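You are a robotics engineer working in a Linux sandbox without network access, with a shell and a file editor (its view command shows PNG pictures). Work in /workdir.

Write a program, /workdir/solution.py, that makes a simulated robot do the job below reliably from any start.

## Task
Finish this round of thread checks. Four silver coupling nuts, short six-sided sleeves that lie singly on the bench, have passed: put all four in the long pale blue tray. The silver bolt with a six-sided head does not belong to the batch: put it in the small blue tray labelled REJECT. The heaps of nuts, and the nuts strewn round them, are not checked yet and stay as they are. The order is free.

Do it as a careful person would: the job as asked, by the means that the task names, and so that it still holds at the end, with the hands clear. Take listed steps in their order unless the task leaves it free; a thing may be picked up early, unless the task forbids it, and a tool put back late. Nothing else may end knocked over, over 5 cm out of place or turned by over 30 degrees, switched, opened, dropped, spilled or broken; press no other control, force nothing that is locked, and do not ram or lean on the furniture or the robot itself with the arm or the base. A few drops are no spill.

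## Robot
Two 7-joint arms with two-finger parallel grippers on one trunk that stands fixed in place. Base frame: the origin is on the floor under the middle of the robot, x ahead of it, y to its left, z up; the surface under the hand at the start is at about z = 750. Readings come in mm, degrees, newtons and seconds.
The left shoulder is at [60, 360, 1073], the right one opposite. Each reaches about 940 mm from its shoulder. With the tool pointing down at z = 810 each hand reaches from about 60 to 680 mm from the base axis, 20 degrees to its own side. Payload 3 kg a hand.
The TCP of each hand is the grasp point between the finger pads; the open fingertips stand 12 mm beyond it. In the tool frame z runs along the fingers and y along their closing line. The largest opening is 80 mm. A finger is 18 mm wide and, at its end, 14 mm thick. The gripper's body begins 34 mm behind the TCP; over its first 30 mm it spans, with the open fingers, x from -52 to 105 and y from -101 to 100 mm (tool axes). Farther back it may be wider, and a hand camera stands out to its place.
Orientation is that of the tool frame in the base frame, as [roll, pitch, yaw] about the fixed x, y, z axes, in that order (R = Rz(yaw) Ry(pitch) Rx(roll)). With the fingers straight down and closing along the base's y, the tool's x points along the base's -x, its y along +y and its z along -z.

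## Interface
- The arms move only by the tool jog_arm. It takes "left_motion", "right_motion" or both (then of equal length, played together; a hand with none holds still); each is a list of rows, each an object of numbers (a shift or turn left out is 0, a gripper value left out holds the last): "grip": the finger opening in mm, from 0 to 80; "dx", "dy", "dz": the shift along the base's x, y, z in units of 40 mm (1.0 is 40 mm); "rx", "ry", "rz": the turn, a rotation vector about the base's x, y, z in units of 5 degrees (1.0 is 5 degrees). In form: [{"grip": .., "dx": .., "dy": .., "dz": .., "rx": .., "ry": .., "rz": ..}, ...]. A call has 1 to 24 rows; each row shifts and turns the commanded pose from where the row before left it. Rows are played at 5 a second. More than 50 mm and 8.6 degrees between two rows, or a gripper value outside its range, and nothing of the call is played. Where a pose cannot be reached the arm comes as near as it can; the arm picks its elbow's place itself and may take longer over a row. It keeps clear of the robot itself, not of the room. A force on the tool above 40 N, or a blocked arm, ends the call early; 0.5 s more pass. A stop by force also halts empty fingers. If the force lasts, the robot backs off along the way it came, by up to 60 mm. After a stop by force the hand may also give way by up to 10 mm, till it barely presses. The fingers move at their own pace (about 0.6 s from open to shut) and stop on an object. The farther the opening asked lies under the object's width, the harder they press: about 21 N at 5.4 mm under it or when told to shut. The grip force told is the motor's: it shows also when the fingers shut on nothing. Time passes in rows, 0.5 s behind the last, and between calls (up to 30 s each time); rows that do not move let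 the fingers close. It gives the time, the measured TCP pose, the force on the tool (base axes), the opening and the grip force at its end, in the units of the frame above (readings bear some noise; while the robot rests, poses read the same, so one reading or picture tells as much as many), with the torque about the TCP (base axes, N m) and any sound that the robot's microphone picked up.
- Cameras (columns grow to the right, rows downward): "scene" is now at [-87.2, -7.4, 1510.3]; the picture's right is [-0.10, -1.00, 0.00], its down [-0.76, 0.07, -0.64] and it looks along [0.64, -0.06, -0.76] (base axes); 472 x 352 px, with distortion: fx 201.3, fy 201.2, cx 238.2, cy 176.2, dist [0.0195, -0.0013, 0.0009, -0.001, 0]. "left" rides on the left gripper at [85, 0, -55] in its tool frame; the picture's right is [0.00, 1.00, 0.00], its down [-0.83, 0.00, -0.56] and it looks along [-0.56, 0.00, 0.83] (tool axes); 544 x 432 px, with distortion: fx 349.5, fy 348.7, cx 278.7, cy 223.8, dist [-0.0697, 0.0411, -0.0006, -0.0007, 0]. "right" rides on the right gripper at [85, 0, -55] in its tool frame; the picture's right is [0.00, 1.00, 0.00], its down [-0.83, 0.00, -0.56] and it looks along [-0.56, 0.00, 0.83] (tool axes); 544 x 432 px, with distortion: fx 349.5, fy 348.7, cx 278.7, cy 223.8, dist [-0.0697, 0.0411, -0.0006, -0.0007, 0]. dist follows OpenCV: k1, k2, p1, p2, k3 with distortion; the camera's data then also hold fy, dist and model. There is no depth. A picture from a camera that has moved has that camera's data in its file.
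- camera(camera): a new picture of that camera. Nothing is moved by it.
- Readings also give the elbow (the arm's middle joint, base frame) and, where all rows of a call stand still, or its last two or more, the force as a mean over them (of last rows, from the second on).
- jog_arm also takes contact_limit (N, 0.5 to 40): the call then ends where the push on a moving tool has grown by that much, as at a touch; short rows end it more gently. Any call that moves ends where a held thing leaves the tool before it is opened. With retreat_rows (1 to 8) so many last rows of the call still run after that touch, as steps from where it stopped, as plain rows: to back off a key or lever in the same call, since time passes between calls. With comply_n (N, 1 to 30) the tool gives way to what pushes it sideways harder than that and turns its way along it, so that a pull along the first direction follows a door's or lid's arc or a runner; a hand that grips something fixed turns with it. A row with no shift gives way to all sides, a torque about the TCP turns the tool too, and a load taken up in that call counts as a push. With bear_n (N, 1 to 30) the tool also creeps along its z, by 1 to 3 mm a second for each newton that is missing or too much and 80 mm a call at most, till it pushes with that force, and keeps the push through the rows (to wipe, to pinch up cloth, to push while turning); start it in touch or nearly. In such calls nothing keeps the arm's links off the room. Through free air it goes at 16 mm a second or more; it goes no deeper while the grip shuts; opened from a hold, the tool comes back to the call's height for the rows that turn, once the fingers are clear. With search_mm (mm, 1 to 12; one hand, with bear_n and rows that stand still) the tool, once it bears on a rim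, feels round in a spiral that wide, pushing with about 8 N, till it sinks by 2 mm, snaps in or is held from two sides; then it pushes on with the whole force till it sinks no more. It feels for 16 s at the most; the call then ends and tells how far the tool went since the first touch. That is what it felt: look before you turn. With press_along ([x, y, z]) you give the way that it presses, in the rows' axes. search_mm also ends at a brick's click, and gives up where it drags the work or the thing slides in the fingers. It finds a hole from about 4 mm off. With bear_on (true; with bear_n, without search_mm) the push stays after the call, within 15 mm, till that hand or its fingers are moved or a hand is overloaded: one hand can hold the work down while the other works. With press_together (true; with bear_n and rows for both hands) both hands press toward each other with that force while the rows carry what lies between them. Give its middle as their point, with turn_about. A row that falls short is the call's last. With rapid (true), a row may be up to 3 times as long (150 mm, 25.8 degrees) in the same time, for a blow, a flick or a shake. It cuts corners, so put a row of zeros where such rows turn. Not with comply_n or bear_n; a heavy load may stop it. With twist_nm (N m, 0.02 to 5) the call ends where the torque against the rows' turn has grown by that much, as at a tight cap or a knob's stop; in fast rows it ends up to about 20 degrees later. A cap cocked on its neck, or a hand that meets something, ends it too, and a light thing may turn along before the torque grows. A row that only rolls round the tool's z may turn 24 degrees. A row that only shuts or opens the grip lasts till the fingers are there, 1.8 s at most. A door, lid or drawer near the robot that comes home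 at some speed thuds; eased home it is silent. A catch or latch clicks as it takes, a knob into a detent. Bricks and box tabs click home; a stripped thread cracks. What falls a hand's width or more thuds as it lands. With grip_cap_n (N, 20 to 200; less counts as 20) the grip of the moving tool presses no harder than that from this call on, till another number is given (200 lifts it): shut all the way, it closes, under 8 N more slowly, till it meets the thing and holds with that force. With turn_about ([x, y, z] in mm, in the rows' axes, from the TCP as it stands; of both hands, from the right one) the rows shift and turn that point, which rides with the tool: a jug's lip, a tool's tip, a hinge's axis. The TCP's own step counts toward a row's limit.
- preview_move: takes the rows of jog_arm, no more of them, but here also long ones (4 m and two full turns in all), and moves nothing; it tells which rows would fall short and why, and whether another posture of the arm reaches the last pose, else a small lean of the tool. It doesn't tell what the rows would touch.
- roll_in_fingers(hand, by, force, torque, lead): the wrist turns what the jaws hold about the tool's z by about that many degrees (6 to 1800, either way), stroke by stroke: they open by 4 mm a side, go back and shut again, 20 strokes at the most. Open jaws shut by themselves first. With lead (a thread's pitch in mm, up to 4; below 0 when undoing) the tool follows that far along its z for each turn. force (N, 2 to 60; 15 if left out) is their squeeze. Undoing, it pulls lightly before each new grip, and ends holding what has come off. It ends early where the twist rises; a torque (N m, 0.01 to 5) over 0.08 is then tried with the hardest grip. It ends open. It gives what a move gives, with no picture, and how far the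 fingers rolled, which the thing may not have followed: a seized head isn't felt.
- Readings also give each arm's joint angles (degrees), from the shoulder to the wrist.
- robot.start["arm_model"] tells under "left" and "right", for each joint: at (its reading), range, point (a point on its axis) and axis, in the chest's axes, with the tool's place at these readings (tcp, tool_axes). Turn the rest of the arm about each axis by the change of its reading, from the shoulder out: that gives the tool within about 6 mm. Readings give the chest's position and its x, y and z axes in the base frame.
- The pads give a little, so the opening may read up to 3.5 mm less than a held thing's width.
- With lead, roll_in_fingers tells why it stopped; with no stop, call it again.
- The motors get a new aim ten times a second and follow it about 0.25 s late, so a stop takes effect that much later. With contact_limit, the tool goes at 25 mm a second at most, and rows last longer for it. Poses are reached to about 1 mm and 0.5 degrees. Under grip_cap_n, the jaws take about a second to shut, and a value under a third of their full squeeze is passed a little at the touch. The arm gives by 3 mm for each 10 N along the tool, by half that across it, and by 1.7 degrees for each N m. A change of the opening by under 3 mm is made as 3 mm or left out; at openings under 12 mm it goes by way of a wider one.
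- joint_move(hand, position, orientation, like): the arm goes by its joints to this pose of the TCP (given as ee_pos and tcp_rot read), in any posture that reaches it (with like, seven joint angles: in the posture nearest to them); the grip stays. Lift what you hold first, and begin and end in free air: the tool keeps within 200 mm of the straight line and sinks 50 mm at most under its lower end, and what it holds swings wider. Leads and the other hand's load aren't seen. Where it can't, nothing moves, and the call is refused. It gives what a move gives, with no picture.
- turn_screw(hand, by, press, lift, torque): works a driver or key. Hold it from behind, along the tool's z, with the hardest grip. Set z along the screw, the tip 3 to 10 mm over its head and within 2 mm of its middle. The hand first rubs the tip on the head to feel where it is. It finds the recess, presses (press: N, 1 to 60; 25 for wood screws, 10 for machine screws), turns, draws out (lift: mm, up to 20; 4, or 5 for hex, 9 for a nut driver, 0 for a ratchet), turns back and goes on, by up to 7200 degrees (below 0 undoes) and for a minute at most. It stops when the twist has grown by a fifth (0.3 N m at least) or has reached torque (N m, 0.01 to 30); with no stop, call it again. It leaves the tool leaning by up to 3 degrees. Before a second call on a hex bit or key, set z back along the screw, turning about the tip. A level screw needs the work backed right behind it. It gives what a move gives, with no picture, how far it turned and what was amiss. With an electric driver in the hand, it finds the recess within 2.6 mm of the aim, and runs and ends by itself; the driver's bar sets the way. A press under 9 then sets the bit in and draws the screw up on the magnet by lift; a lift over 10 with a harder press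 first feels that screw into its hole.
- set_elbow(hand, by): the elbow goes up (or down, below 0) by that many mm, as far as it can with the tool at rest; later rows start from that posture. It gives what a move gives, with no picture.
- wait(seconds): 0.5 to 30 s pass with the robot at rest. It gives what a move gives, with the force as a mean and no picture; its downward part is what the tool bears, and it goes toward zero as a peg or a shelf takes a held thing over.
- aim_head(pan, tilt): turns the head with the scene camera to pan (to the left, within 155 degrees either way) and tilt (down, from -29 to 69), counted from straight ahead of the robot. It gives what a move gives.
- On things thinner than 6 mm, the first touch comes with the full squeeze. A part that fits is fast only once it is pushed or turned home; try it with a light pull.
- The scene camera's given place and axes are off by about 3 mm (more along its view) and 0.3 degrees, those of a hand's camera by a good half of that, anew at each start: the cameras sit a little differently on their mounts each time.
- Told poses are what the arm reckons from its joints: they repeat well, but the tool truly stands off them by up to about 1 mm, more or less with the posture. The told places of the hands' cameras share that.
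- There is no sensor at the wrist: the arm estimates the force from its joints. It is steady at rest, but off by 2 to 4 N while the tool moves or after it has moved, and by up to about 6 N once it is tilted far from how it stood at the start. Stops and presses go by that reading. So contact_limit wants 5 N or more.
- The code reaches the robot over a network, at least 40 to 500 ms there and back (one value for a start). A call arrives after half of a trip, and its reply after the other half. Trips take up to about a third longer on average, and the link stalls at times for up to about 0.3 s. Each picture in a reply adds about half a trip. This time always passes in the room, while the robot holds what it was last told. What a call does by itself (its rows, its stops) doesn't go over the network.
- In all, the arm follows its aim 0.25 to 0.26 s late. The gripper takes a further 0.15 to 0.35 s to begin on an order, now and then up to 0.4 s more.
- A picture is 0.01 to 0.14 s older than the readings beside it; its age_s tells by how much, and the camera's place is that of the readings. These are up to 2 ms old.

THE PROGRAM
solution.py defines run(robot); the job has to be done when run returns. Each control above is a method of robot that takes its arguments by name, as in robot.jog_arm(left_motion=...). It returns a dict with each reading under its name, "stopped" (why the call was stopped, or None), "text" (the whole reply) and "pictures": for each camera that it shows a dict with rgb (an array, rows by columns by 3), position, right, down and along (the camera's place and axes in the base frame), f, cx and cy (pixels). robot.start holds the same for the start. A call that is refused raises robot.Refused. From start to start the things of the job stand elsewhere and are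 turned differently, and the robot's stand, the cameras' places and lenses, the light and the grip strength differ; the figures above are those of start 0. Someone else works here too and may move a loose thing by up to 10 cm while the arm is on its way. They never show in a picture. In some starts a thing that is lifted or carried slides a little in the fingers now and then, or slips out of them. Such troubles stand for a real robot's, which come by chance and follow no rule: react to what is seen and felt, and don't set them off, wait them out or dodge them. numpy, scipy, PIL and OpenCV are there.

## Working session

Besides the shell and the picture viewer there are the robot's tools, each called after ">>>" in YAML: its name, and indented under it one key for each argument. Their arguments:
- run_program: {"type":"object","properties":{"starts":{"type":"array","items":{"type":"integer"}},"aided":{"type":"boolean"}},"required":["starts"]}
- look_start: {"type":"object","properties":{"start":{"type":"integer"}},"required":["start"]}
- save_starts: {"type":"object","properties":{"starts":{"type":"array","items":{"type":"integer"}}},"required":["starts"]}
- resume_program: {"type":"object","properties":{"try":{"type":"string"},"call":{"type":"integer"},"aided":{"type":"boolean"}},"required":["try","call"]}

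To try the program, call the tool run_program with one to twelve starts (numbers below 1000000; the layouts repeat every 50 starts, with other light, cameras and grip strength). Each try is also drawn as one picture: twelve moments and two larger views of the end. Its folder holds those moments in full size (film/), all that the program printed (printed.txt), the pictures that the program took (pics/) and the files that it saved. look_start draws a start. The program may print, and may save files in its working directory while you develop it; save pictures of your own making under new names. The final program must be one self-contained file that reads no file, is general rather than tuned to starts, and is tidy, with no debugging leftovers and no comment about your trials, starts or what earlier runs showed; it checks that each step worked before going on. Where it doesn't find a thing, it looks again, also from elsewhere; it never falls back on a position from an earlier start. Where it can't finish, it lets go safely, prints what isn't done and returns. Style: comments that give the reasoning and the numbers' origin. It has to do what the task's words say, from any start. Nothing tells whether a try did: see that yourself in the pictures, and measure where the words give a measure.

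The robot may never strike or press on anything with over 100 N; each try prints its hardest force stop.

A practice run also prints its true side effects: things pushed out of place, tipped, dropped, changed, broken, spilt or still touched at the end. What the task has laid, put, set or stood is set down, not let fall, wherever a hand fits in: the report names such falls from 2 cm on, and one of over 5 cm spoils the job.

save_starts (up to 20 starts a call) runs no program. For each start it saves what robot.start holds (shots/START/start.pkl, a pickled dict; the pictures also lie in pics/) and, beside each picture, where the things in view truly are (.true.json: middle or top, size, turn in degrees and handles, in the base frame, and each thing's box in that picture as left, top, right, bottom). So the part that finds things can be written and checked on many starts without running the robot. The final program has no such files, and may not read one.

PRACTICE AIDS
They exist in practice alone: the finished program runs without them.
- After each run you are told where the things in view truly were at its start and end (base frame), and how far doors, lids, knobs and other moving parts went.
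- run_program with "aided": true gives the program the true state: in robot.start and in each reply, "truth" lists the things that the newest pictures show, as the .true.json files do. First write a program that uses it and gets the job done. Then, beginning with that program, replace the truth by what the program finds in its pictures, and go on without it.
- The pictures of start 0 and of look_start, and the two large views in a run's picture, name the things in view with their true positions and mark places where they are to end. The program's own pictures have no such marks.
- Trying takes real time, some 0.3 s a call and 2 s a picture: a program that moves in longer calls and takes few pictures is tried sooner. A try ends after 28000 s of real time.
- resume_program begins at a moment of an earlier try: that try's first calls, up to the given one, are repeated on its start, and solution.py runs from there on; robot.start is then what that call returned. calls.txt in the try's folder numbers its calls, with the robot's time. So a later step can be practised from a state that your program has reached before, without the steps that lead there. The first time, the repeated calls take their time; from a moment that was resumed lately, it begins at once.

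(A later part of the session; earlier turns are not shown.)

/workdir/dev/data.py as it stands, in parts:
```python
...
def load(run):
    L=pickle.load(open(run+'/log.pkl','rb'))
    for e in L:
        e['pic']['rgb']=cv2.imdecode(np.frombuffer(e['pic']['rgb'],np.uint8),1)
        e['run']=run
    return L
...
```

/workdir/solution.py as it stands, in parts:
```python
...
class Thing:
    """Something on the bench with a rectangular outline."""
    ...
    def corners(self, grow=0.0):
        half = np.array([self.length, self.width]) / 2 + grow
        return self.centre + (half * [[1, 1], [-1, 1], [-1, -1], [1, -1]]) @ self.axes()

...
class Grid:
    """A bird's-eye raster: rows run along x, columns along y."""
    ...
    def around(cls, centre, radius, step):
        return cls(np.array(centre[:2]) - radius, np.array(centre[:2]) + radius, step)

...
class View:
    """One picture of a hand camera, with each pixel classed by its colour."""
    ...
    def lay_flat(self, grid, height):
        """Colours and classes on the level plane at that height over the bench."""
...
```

>>> run_program:
  starts: [30,31,32,33,34,35,36,37,38,39,40,41]

```text
start 30: the program ran to its end; ended at 239 s after 126 calls; force stops 0; side effects: none; picture: runs/015_start30/film.png
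truly, at the start (base frame, mm): coupling nut middle [520.0, -50.0, 754.0], turned -90.0 degrees; pale blue tray middle [362.0, -365.0, 770.0], turned -90.0 degrees; coupling nut middle [400.0, 10.0, 754.0], turned -50.0 degrees; coupling nut middle [500.0, 70.0, 754.0], turned 10.0 degrees; reject tray middle [619.0, 343.0, 772.0], turned 44.0 degrees; shallow parts tray middle [605.0, -372.0, 775.0], turned 9.0 degrees; wide clear plastic bag middle [750.0, -20.0, 835.0]; thread gauge middle [418.0, 350.0, 754.0], turned -90.0 degrees; wide black foam block middle [750.0, -20.0, 819.0], turned -82.0 degrees; black fabric pouch middle [703.0, -568.0, 838.0]; narrow clear plastic bag middle [867.0, -520.0, 868.0]; narrow black foam block middle [867.0, -525.0, 849.0], turned -90.0 degrees
truly, at the end (base frame, mm): coupling nut middle [372.0, -338.0, 758.0], turned -180.0 degrees; pale blue tray middle [362.0, -365.0, 770.0], turned -90.0 degrees; coupling nut middle [346.0, -337.0, 758.0], turned -179.0 degrees; coupling nut middle [348.0, -389.0, 758.0], turned 1.0 degrees; coupling nut middle [372.0, -390.0, 758.0], turned 2.0 degrees; 30 mm hex bolt middle [621.0, 343.0, 757.0], turned 15.0 degrees; reject tray middle [619.0, 343.0, 772.0], turned 44.0 degrees; thread gauge middle [418.0, 350.0, 754.0], turned -90.0 degrees; shallow parts tray middle [605.0, -372.0, 775.0], turned 9.0 degrees
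Done: 1 of 1 bolt(s) seen in the REJECT tray.
Done: 4 of 4 nut(s) seen in the pale blue tray.

start 31: the program ran to its end; ended at 213 s after 126 calls; force stops 0; side effects: none; picture: runs/015_start31/film.png
truly, at the start (base frame, mm): coupling nut middle [520.0, -50.0, 754.0], turned -90.0 degrees; pale blue tray middle [362.0, -365.0, 770.0], turned -90.0 degrees; coupling nut middle [500.0, 70.0, 754.0], turned 10.0 degrees; reject tray middle [610.0, 224.0, 772.0], turned 101.0 degrees; shallow parts tray middle [605.0, -372.0, 775.0], turned 9.0 degrees; wide clear plastic bag middle [750.0, -20.0, 835.0]; wide black foam block middle [750.0, -20.0, 819.0], turned -82.0 degrees; thread gauge middle [419.0, 350.0, 754.0], turned -90.0 degrees; black fabric pouch middle [703.0, -568.0, 838.0]
truly, at the end (base frame, mm): coupling nut middle [375.0, -394.0, 758.0], turned -180.0 degrees; pale blue tray middle [362.0, -365.0, 770.0], turned -90.0 degrees; coupling nut middle [375.0, -342.0, 758.0], turned -177.0 degrees; coupling nut middle [346.0, -394.0, 758.0], turned 0.0 degrees; coupling nut middle [348.0, -342.0, 758.0], turned 1.0 degrees; 30 mm hex bolt middle [611.0, 218.0, 757.0], turned -76.0 degrees; reject tray middle [610.0, 224.0, 772.0], turned 101.0 degrees; thread gauge middle [419.0, 350.0, 754.0], turned -90.0 degrees; shallow parts tray middle [605.0, -372.0, 775.0], turned 9.0 degrees
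Done: 1 of 1 bolt(s) seen in the REJECT tray.
Done: 4 of 4 nut(s) seen in the pale blue tray.

start 32: the program ran to its end; ended at 252 s after 126 calls; force stops 0; side effects: none; picture: runs/015_start32/film.png
truly, at the start (base frame, mm): coupling nut middle [520.0, 50.0, 754.0], turned -90.0 degrees; pale blue tray middle [362.0, -265.0, 770.0], turned -90.0 degrees; coupling nut middle [400.0, 110.0, 754.0], turned -50.0 degrees; coupling nut middle [500.0, 170.0, 754.0], turned 10.0 degrees; reject tray middle [670.0, 477.0, 772.0], turned 79.0 degrees; thread gauge middle [419.0, 450.0, 754.0], turned -90.0 degrees; shallow parts tray middle [605.0, -272.0, 775.0], turned 9.0 degrees; wide clear plastic bag middle [750.0, 80.0, 835.0]; wide black foam block middle [750.0, 80.0, 819.0], turned -82.0 degrees
truly, at the end (base frame, mm): coupling nut middle [348.0, -238.0, 758.0], turned -180.0 degrees; pale blue tray middle [362.0, -265.0, 770.0], turned -90.0 degrees; coupling nut middle [373.0, -238.0, 758.0], turned -178.0 degrees; coupling nut middle [348.0, -290.0, 758.0], turned 0.0 degrees; coupling nut middle [373.0, -292.0, 758.0], turned 0.0 degrees; 30 mm hex bolt middle [666.0, 473.0, 757.0], turned -101.0 degrees; reject tray middle [670.0, 477.0, 772.0], turned 79.0 degrees; thread gauge middle [419.0, 450.0, 754.0], turned -90.0 degrees; black fabric pouch middle [703.0, -468.0, 838.0]
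Done: 1 of 1 bolt(s) seen in the REJECT tray.
Done: 4 of 4 nut(s) seen in the pale blue tray.

start 33: the program ran to its end; ended at 235 s after 126 calls; force stops 0; side effects: none; picture: runs/015_start33/film.png
truly, at the start (base frame, mm): coupling nut middle [470.0, 50.0, 754.0], turned -90.0 degrees; pale blue tray middle [312.0, -265.0, 770.0], turned -90.0 degrees; coupling nut middle [350.0, 110.0, 754.0], turned -50.0 degrees; coupling nut middle [450.0, 170.0, 754.0], turned 10.0 degrees; coupling nut middle [330.0, 0.0, 754.0], turned 50.0 degrees; reject tray middle [607.0, 378.0, 772.0], turned 107.0 degrees; thread gauge middle [368.0, 450.0, 754.0], turned -90.0 degrees; wide clear plastic bag middle [700.0, 80.0, 835.0]; wide black foam block middle [700.0, 80.0, 819.0], turned -82.0 degrees; shallow parts tray middle [555.0, -272.0, 775.0], turned 9.0 degrees
truly, at the end (base frame, mm): coupling nut middle [327.0, -239.0, 758.0], turned 179.0 degrees; pale blue tray middle [312.0, -265.0, 770.0], turned -90.0 degrees; coupling nut middle [300.0, -239.0, 758.0], turned -179.0 degrees; coupling nut middle [311.0, -199.0, 758.0], turned 2.0 degrees; coupling nut middle [301.0, -292.0, 758.0], turned 0.0 degrees; 30 mm hex bolt middle [606.0, 376.0, 757.0], turned -75.0 degrees; reject tray middle [607.0, 378.0, 772.0], turned 107.0 degrees; thread gauge middle [368.0, 450.0, 754.0], turned -90.0 degrees; black fabric pouch middle [653.0, -468.0, 838.0]; shallow parts tray middle [555.0, -272.0, 775.0], turned 9.0 degrees
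Done: 1 of 1 bolt(s) seen in the REJECT tray.
Done: 4 of 4 nut(s) seen in the pale blue tray.

start 34: the program ran to its end; ended at 224 s after 126 calls; force stops 0; side effects: none; picture: runs/015_start34/film.png
truly, at the start (base frame, mm): coupling nut middle [670.0, -50.0, 754.0], turned -90.0 degrees; pale blue tray middle [512.0, -365.0, 770.0], turned -90.0 degrees; coupling nut middle [550.0, 10.0, 754.0], turned -50.0 degrees; coupling nut middle [650.0, 70.0, 754.0], turned 10.0 degrees; coupling nut middle [530.0, -100.0, 754.0], turned 50.0 degrees; 30 mm hex bolt middle [513.0, 129.0, 754.0], turned -90.0 degrees; reject tray middle [770.0, 335.0, 772.0], turned 47.0 degrees; thread gauge middle [568.0, 350.0, 754.0], turned -90.0 degrees; shallow parts tray middle [755.0, -372.0, 775.0], turned 9.0 degrees
truly, at the end (base frame, mm): coupling nut middle [523.0, -389.0, 758.0], turned 179.0 degrees; pale blue tray middle [512.0, -365.0, 770.0], turned -90.0 degrees; coupling nut middle [523.0, -336.0, 758.0], turned -179.0 degrees; coupling nut middle [498.0, -389.0, 758.0], turned 0.0 degrees; coupling nut middle [499.0, -337.0, 758.0], turned 1.0 degrees; 30 mm hex bolt middle [771.0, 332.0, 757.0], turned 18.0 degrees; reject tray middle [770.0, 335.0, 772.0], turned 47.0 degrees; thread gauge middle [568.0, 350.0, 754.0], turned -90.0 degrees
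Done: 1 of 1 bolt(s) seen in the REJECT tray.
Done: 4 of 4 nut(s) seen in the pale blue tray.

start 35: the program ran to its end; ended at 219 s after 126 calls; force stops 0; side effects: none; picture: runs/015_start35/film.png
truly, at the start (base frame, mm): coupling nut middle [470.0, 0.0, 754.0], turned -90.0 degrees; pale blue tray middle [312.0, -315.0, 770.0], turned -90.0 degrees; coupling nut middle [450.0, 120.0, 754.0], turned 10.0 degrees; reject tray middle [573.0, 448.0, 772.0], turned 54.0 degrees; wide clear plastic bag middle [700.0, 30.0, 835.0]; wide black foam block middle [700.0, 30.0, 819.0], turned -82.0 degrees; thread gauge middle [368.0, 400.0, 754.0], turned -90.0 degrees; shallow parts tray middle [555.0, -322.0, 775.0], turned 9.0 degrees; narrow clear plastic bag middle [817.0, -470.0, 868.0]; narrow black foam block middle [817.0, -475.0, 849.0], turned -90.0 degrees
truly, at the end (base frame, mm): coupling nut middle [299.0, -286.0, 758.0], turned -180.0 degrees; pale blue tray middle [312.0, -315.0, 770.0], turned -90.0 degrees; coupling nut middle [312.0, -249.0, 758.0], turned -152.0 degrees; coupling nut middle [299.0, -340.0, 758.0], turned -2.0 degrees; coupling nut middle [305.0, -377.0, 758.0], turned 3.0 degrees; 30 mm hex bolt middle [572.0, 448.0, 757.0], turned 24.0 degrees; reject tray middle [573.0, 448.0, 772.0], turned 54.0 degrees; thread gauge middle [368.0, 400.0, 754.0], turned -90.0 degrees; shallow parts tray middle [555.0, -322.0, 775.0], turned 9.0 degrees; black fabric pouch middle [653.0, -518.0, 838.0]
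Done: 1 of 1 bolt(s) seen in the REJECT tray.
Done: 4 of 4 nut(s) seen in the pale blue tray.

start 36: the program ran to its end; ended at 249 s after 126 calls; force stops 0; side effects: none; picture: runs/015_start36/film.png
truly, at the start (base frame, mm): coupling nut middle [570.0, 0.0, 754.0], turned -90.0 degrees; pale blue tray middle [412.0, -315.0, 770.0], turned -90.0 degrees; coupling nut middle [450.0, 60.0, 754.0], turned -50.0 degrees; coupling nut middle [550.0, 120.0, 754.0], turned 10.0 degrees; 30 mm hex bolt middle [413.0, 179.0, 754.0], turned -90.0 degrees; reject tray middle [715.0, 358.0, 772.0], turned 53.0 degrees; shallow parts tray middle [655.0, -322.0, 775.0], turned 9.0 degrees; thread gauge middle [469.0, 400.0, 754.0], turned -90.0 degrees; wide clear plastic bag middle [800.0, 30.0, 835.0]; wide black foam block middle [800.0, 30.0, 819.0], turned -82.0 degrees; black fabric pouch middle [753.0, -518.0, 838.0]
truly, at the end (base frame, mm): coupling nut middle [395.0, -290.0, 758.0], turned -180.0 degrees; pale blue tray middle [412.0, -315.0, 770.0], turned -90.0 degrees; coupling nut middle [420.0, -290.0, 758.0], turned -178.0 degrees; coupling nut middle [396.0, -343.0, 758.0], turned -1.0 degrees; coupling nut middle [423.0, -341.0, 758.0], turned 1.0 degrees; 30 mm hex bolt middle [712.0, 357.0, 757.0], turned 21.0 degrees; reject tray middle [715.0, 358.0, 772.0], turned 53.0 degrees; thread gauge middle [469.0, 400.0, 754.0], turned -90.0 degrees
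Done: 1 of 1 bolt(s) seen in the REJECT tray.
Done: 4 of 4 nut(s) seen in the pale blue tray.

start 37: the program ran to its end; ended at 222 s after 126 calls; force stops 0; side effects: none; picture: runs/015_start37/film.png
truly, at the start (base frame, mm): coupling nut middle [520.0, 0.0, 754.0], turned -90.0 degrees; pale blue tray middle [362.0, -315.0, 770.0], turned -90.0 degrees; coupling nut middle [500.0, 120.0, 754.0], turned 10.0 degrees; reject tray middle [393.0, 305.0, 772.0], turned 176.0 degrees; thread gauge middle [419.0, 400.0, 754.0], turned -90.0 degrees; wide clear plastic bag middle [750.0, 30.0, 835.0]; wide black foam block middle [750.0, 30.0, 819.0], turned -82.0 degrees; shallow parts tray middle [605.0, -322.0, 775.0], turned 9.0 degrees
truly, at the end (base frame, mm): coupling nut middle [375.0, -289.0, 758.0], turned 180.0 degrees; pale blue tray middle [362.0, -315.0, 770.0], turned -90.0 degrees; coupling nut middle [350.0, -290.0, 758.0], turned 180.0 degrees; coupling nut middle [374.0, -342.0, 758.0], turned 1.0 degrees; coupling nut middle [346.0, -342.0, 758.0], turned 1.0 degrees; 30 mm hex bolt middle [401.0, 306.0, 757.0], turned 80.0 degrees; reject tray middle [393.0, 305.0, 772.0], turned 176.0 degrees; thread gauge middle [419.0, 400.0, 754.0], turned -90.0 degrees; shallow parts tray middle [605.0, -322.0, 775.0], turned 9.0 degrees; black fabric pouch middle [703.0, -518.0, 838.0]
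Done: 1 of 1 bolt(s) seen in the REJECT tray.
Done: 4 of 4 nut(s) seen in the pale blue tray.

start 38: the program ran to its end; ended at 273 s after 126 calls; force stops 0; side effects: none; picture: runs/015_start38/film.png
truly, at the start (base frame, mm): pale blue tray middle [362.0, -265.0, 770.0], turned -90.0 degrees; coupling nut middle [500.0, 170.0, 754.0], turned 10.0 degrees; reject tray middle [599.0, 343.0, 772.0], turned 27.0 degrees; thread gauge middle [418.0, 450.0, 754.0], turned -90.0 degrees; wide clear plastic bag middle [750.0, 80.0, 835.0]; wide black foam block middle [750.0, 80.0, 819.0], turned -82.0 degrees; shallow parts tray middle [605.0, -272.0, 775.0], turned 9.0 degrees
truly, at the end (base frame, mm): coupling nut middle [376.0, -239.0, 758.0], turned 180.0 degrees; pale blue tray middle [362.0, -265.0, 770.0], turned -90.0 degrees; coupling nut middle [351.0, -239.0, 758.0], turned 179.0 degrees; coupling nut middle [348.0, -291.0, 758.0], turned 0.0 degrees; coupling nut middle [374.0, -292.0, 758.0], turned 0.0 degrees; 30 mm hex bolt middle [599.0, 339.0, 757.0], turned -4.0 degrees; reject tray middle [599.0, 343.0, 772.0], turned 27.0 degrees; thread gauge middle [418.0, 450.0, 754.0], turned -90.0 degrees; black fabric pouch middle [703.0, -468.0, 838.0]
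Done: 1 of 1 bolt(s) seen in the REJECT tray.
Done: 4 of 4 nut(s) seen in the pale blue tray.

start 39: the program ran to its end; ended at 233 s after 126 calls; force stops 0; side effects: none; picture: runs/015_start39/film.png
truly, at the start (base frame, mm): coupling nut middle [570.0, 0.0, 754.0], turned -90.0 degrees; pale blue tray middle [412.0, -315.0, 770.0], turned -90.0 degrees; coupling nut middle [550.0, 120.0, 754.0], turned 10.0 degrees; reject tray middle [757.0, 291.0, 772.0], turned -72.0 degrees; shallow parts tray middle [655.0, -322.0, 775.0], turned 9.0 degrees; wide clear plastic bag middle [800.0, 30.0, 835.0]; wide black foam block middle [800.0, 30.0, 819.0], turned -82.0 degrees; thread gauge middle [469.0, 400.0, 754.0], turned -90.0 degrees; black fabric pouch middle [753.0, -518.0, 838.0]; narrow clear plastic bag middle [917.0, -471.0, 868.0]; narrow black foam block middle [917.0, -475.0, 849.0], turned -90.0 degrees
truly, at the end (base frame, mm): coupling nut middle [423.0, -341.0, 758.0], turned 178.0 degrees; pale blue tray middle [412.0, -315.0, 770.0], turned -90.0 degrees; coupling nut middle [420.0, -290.0, 758.0], turned -173.0 degrees; coupling nut middle [396.0, -341.0, 758.0], turned -1.0 degrees; coupling nut middle [399.0, -288.0, 758.0], turned 2.0 degrees; 30 mm hex bolt middle [754.0, 293.0, 757.0], turned -72.0 degrees; reject tray middle [757.0, 291.0, 772.0], turned -72.0 degrees; thread gauge middle [469.0, 400.0, 754.0], turned -90.0 degrees
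Done: 1 of 1 bolt(s) seen in the REJECT tray.
Done: 4 of 4 nut(s) seen in the pale blue tray.

start 40: the program ran to its end; ended at 234 s after 126 calls; force stops 0; side effects: none; picture: runs/015_start40/film.png
truly, at the start (base frame, mm): coupling nut middle [520.0, 50.0, 754.0], turned -90.0 degrees; pale blue tray middle [362.0, -265.0, 770.0], turned -90.0 degrees; coupling nut middle [400.0, 110.0, 754.0], turned -50.0 degrees; coupling nut middle [500.0, 170.0, 754.0], turned 10.0 degrees; coupling nut middle [380.0, 0.0, 754.0], turned 50.0 degrees; 30 mm hex bolt middle [363.0, 229.0, 754.0], turned -90.0 degrees; reject tray middle [495.0, 277.0, 772.0], turned 87.0 degrees; shallow parts tray middle [605.0, -272.0, 775.0], turned 9.0 degrees; wide clear plastic bag middle [750.0, 80.0, 835.0]; wide black foam block middle [750.0, 80.0, 819.0], turned -82.0 degrees; thread gauge middle [419.0, 450.0, 754.0], turned -90.0 degrees
truly, at the end (base frame, mm): coupling nut middle [348.0, -238.0, 758.0], turned 180.0 degrees; pale blue tray middle [362.0, -265.0, 770.0], turned -90.0 degrees; coupling nut middle [375.0, -290.0, 758.0], turned -175.0 degrees; coupling nut middle [372.0, -238.0, 758.0], turned 0.0 degrees; coupling nut middle [348.0, -290.0, 758.0], turned 2.0 degrees; 30 mm hex bolt middle [492.0, 278.0, 757.0], turned -96.0 degrees; reject tray middle [495.0, 280.0, 772.0], turned 88.0 degrees; thread gauge middle [419.0, 450.0, 754.0], turned -90.0 degrees; black fabric pouch middle [703.0, -468.0, 838.0]
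Done: 1 of 1 bolt(s) seen in the REJECT tray.
Done: 4 of 4 nut(s) seen in the pale blue tray.

start 41: the program ran to its end; ended at 210 s after 126 calls; force stops 0; side effects: none; picture: runs/015_start41/film.png
truly, at the start (base frame, mm): coupling nut middle [520.0, 0.0, 754.0], turned -90.0 degrees; pale blue tray middle [362.0, -315.0, 770.0], turned -90.0 degrees; coupling nut middle [500.0, 120.0, 754.0], turned 10.0 degrees; reject tray middle [585.0, 341.0, 772.0], turned -84.0 degrees; shallow parts tray middle [605.0, -322.0, 775.0], turned 9.0 degrees; thread gauge middle [418.0, 400.0, 754.0], turned -90.0 degrees; wide clear plastic bag middle [750.0, 30.0, 835.0]; wide black foam block middle [750.0, 30.0, 819.0], turned -82.0 degrees; black fabric pouch middle [703.0, -518.0, 838.0]
truly, at the end (base frame, mm): coupling nut middle [348.0, -290.0, 758.0], turned 179.0 degrees; pale blue tray middle [362.0, -315.0, 770.0], turned -90.0 degrees; coupling nut middle [374.0, -291.0, 758.0], turned -175.0 degrees; coupling nut middle [375.0, -341.0, 758.0], turned -1.0 degrees; coupling nut middle [348.0, -342.0, 758.0], turned 0.0 degrees; 30 mm hex bolt middle [582.0, 341.0, 757.0], turned -84.0 degrees; reject tray middle [585.0, 341.0, 772.0], turned -84.0 degrees; thread gauge middle [418.0, 400.0, 754.0], turned -90.0 degrees; shallow parts tray middle [605.0, -322.0, 775.0], turned 9.0 degrees; black fabric pouch middle [703.0, -518.0, 838.0]
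Done: 1 of 1 bolt(s) seen in the REJECT tray.
Done: 4 of 4 nut(s) seen in the pale blue tray.
```

View /workdir/runs/015_start40/film.png

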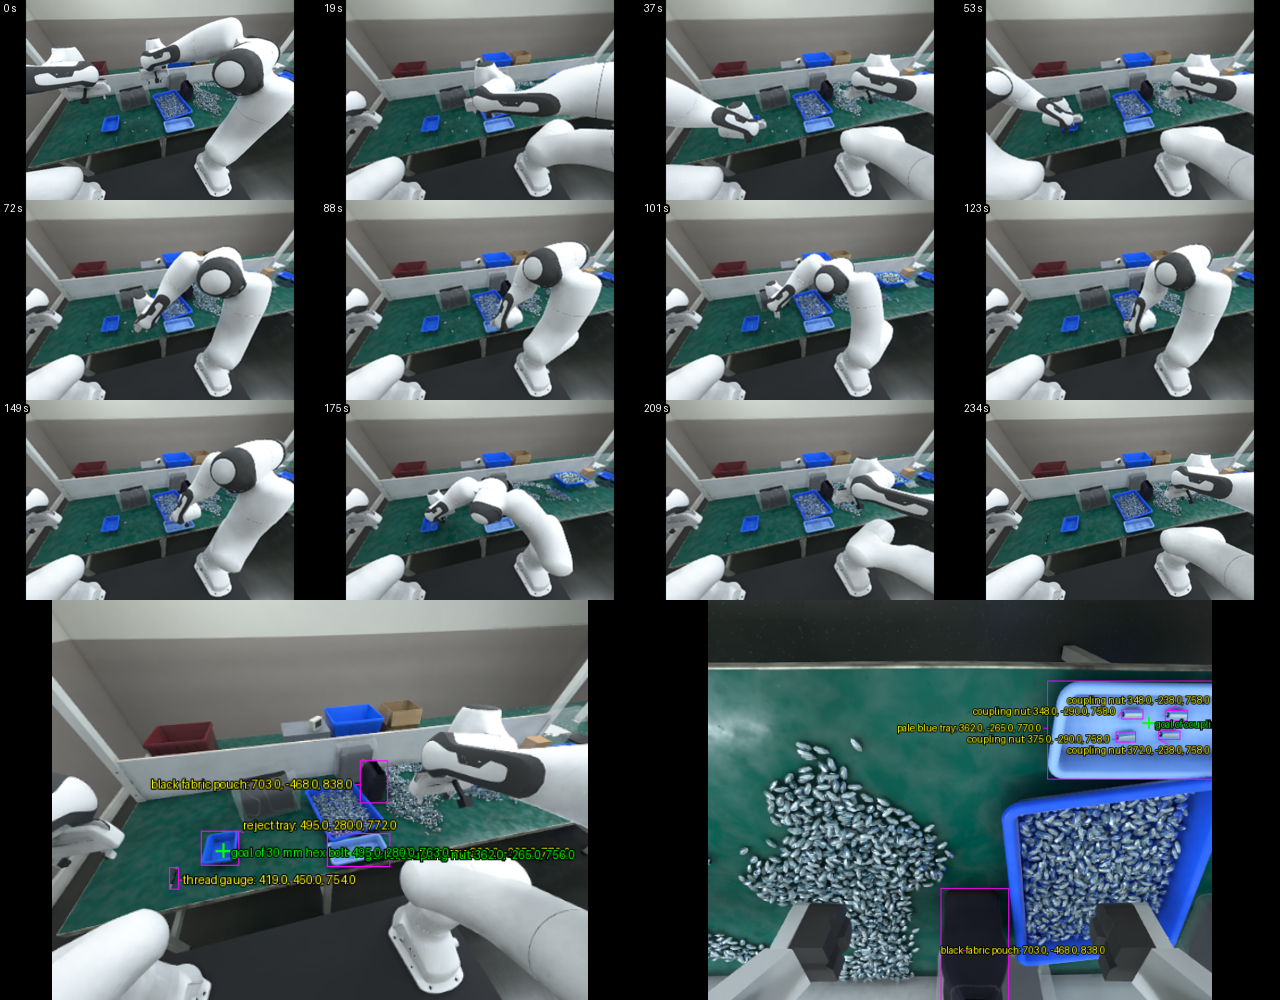

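View /workdir/runs/015_start35/film.png

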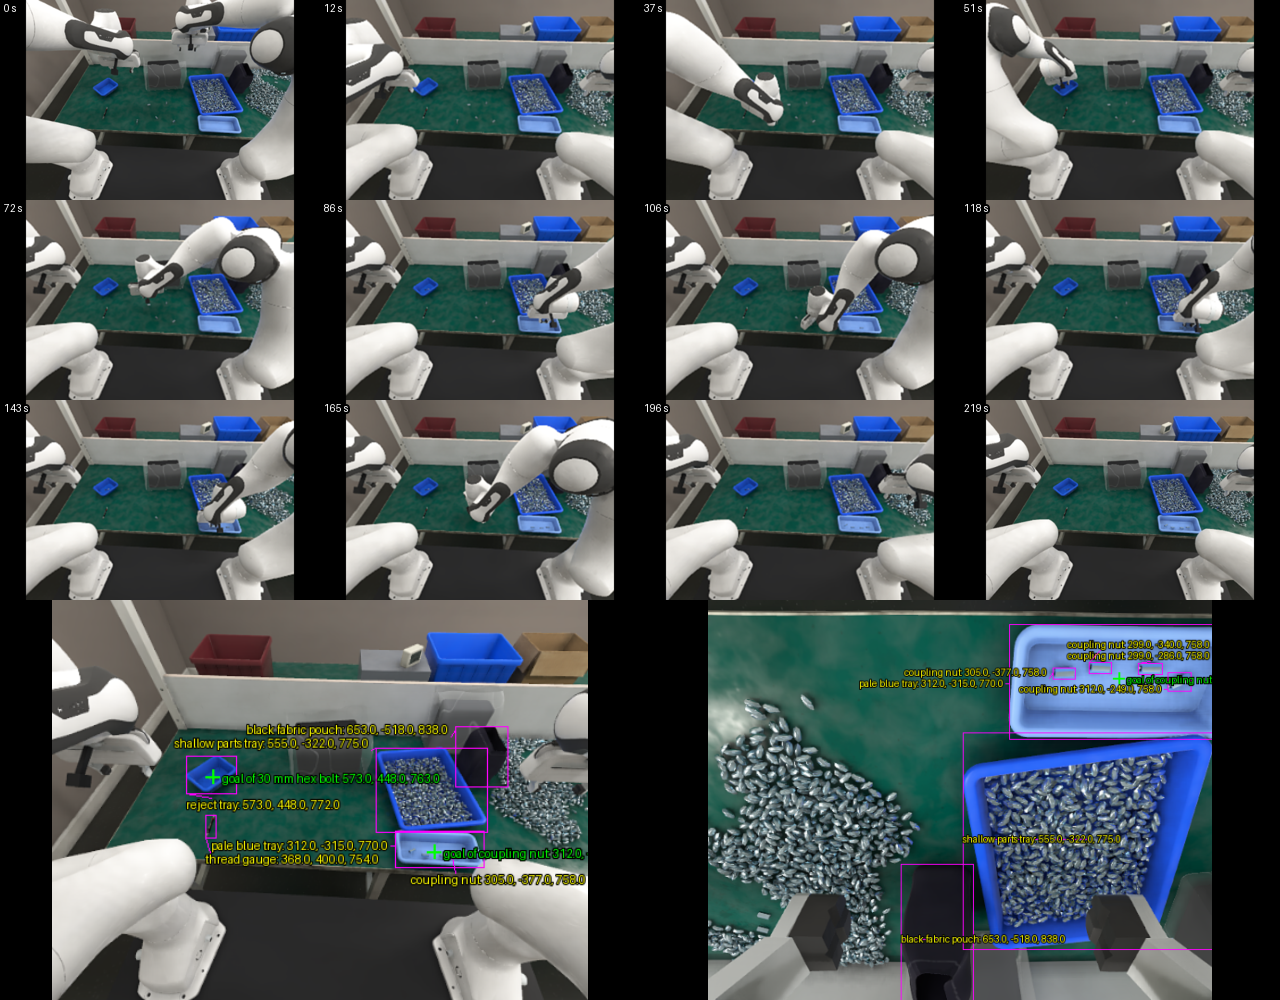

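```bash
cd /workdir && ls runs/015_start40 runs/015_start40/pics | head -60; sed -n 1,60p runs/015_start40/calls.txt | cut -c1-220
```

```text
runs/015_start40:
calls.txt
film
film.png
pics
printed.txt
solution.py

runs/015_start40/pics:
000_left.json
000_left.png
000_right.json
000_right.png
000_scene.json
000_scene.png
005_left.json
005_left.png
008_left.json
008_left.png
013_right.json
013_right.png
015_right.json
015_right.png
023_left.json
023_left.png
026_left.json
026_left.png
036_left.json
036_left.png
044_left.json
044_left.png
049_right.json
049_right.png
052_right.json
052_right.png
062_right.json
062_right.png
070_right.json
070_right.png
073_right.json
073_right.png
083_right.json
083_right.png
090_right.json
090_right.png
093_right.json
093_right.png
103_right.json
103_right.png
110_right.json
110_right.png
112_right.json
112_right.png
122_right.json
122_right.png
129_right.json
129_right.png
134_left.json
134_left.png
136_left.json
1 2.3 s jog_arm
2 5.6 s jog_arm
3 9.4 s jog_arm
4 9.6 s camera
5 12.1 s jog_arm
6 12.3 s camera
7 14.5 s jog_arm
8 15.8 s set_elbow
9 18.7 s jog_arm
10 18.9 s camera
11 21.4 s jog_arm
12 21.7 s camera
13 23.4 s jog_arm
14 24.6 s set_elbow
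15 30.5 s jog_arm
16 31.4 s jog_arm
17 34.0 s jog_arm
18 34.3 s camera
19 37.0 s jog_arm
20 37.2 s camera
21 38.4 s jog_arm
22 39.4 s jog_arm
23 42.1 s jog_arm
24 44.5 s jog_arm
25 45.8 s jog_arm
26 47.4 s jog_arm
27 49.1 s jog_arm
28 49.4 s camera
29 52.7 s jog_arm
30 54.9 s jog_arm
31 56.2 s jog_arm
32 58.1 s jog_arm
33 60.5 s jog_arm
34 60.8 s camera
35 64.4 s jog_arm
36 65.4 s jog_arm
37 67.7 s jog_arm
38 68.0 s camera
39 71.6 s jog_arm
40 71.9 s camera
41 73.1 s jog_arm
42 74.0 s jog_arm
43 76.8 s jog_arm
44 79.1 s jog_arm
45 80.5 s jog_arm
46 82.0 s jog_arm
47 84.8 s jog_arm
48 85.0 s camera
49 88.4 s jog_arm
50 90.5 s jog_arm
51 92.3 s jog_arm
52 94.2 s jog_arm
53 95.9 s jog_arm
54 96.2 s camera
55 101.2 s jog_arm
56 101.4 s camera
57 102.7 s jog_arm
58 103.8 s jog_arm
59 106.5 s jog_arm
60 108.9 s jog_arm
```

```bash
cd /workdir && ls runs/015_start40/film; ls runs/015_start40/pics | grep png | tr '\n' ' '; echo; sed -n 86,126p runs/015_start40/calls.txt | tr '\n' ';'; echo; cat runs/015_start40/pics/112_right.json; python - <<'E'
from PIL import Image
import glob
fs=sorted(glob.glob('runs/015_start40/film/*'))
print(fs)
ims=[Image.open(f).convert('RGB') for f in fs]
print(ims[0].size)
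E
```

```text
00_0s.png
01_19s.png
02_37s.png
03_53s.png
04_72s.png
05_88s.png
06_101s.png
07_123s.png
08_149s.png
09_175s.png
10_209s.png
11_234s.png
000_left.png 000_right.png 000_scene.png 005_left.png 008_left.png 013_right.png 015_right.png 023_left.png 026_left.png 036_left.png 044_left.png 049_right.png 052_right.png 062_right.png 070_right.png 073_right.png 083_right.png 090_right.png 093_right.png 103_right.png 110_right.png 112_right.png 122_right.png 129_right.png 134_left.png 136_left.png 140_right.png 143_right.png 150_left.png 154_right.png 
86 159.4 s camera;87 164.6 s jog_arm;88 164.9 s camera;89 166.1 s jog_arm;90 167.2 s jog_arm;91 169.9 s jog_arm;92 172.1 s jog_arm;93 173.4 s jog_arm;94 175.1 s jog_arm;95 179.2 s jog_arm;96 179.4 s camera;97 182.8 s jog_arm;98 185.0 s jog_arm;99 186.3 s jog_arm;100 188.2 s jog_arm;101 189.9 s jog_arm;102 190.2 s camera;103 192.3 s jog_arm;104 194.7 s jog_arm;105 197.6 s jog_arm;106 197.9 s camera;107 200.3 s jog_arm;108 200.6 s camera;109 202.1 s jog_arm;110 203.1 s set_elbow;111 206.1 s jog_arm;112 206.3 s camera;113 208.8 s jog_arm;114 209.0 s camera;115 210.5 s jog_arm;116 212.1 s set_elbow;117 218.6 s jog_arm;118 219.6 s jog_arm;119 222.3 s jog_arm;120 222.5 s camera;121 226.0 s jog_arm;122 226.9 s jog_arm;123 229.3 s jog_arm;124 229.5 s camera;125 231.8 s jog_arm;126 234.1 s jog_arm;
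{"position": [417.3, 151.1, 906.8], "right": [-0.1901, 0.9818, -0.0006], "down": [0.8148, 0.158, 0.5578], "along": [0.5478, 0.1055, -0.8299], "f": 349.5, "cx": 278.7, "cy": 223.8, "fy": 348.7, "dist": [-0.0697, 0.0411, -0.0006, -0.0007, 0], "model": "radial", "age_s": 0.049}['runs/015_start40/film/00_0s.png', 'runs/015_start40/film/01_19s.png', 'runs/015_start40/film/02_37s.png', 'runs/015_start40/film/03_53s.png', 'runs/015_start40/film/04_72s.png', 'runs/015_start40/film/05_88s.png', 'runs/015_start40/film/06_101s.png', 'runs/015_start40/film/07_123s.png', 'runs/015_start40/film/08_149s.png', 'runs/015_start40/film/09_175s.png', 'runs/015_start40/film/10_209s.png', 'runs/015_start40/film/11_234s.png']
(640, 400)
```

```bash
cd /workdir && cat > dev/nudge.py <<'E'
import sys, json, numpy as np, cv2
from PIL import Image
sys.path.insert(0,'/workdir')
import solution as S
d=sys.argv[1]; c=tuple(map(float,sys.argv[2:4])); names=sys.argv[4:]
out=[]
for n in names:
    p=json.load(open(f'{d}/pics/{n}.json')); p['rgb']=np.array(Image.open(f'{d}/pics/{n}.png').convert('RGB'))
    v=S.View(p,[])
    g=S.Grid.around(c,130,0.6)
    rgb,lab=v.lay_flat(g,45)
    im=np.ascontiguousarray(rgb.astype(np.uint8))
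    t=S.Thing('REJECT',np.array(c),87,146,126)
    q=((t.corners()-g.low)/g.step)[:,::-1].round().astype(np.int32)
    cv2.polylines(im,[q],True,(255,255,0),1)
    cv2.putText(im,n,(5,20),0,0.6,(255,0,0),2)
    out.append(im)
while len(out)%3: out.append(out[0]*0)
Image.fromarray(np.vstack([np.hstack(out[i:i+3]) for i in range(0,len(out),3)])).save('dev/p.png')
E
python dev/nudge.py runs/015_start40 495 277 005_left 023_left 044_left 112_right 134_left 150_left
```

```text
(no output)
```

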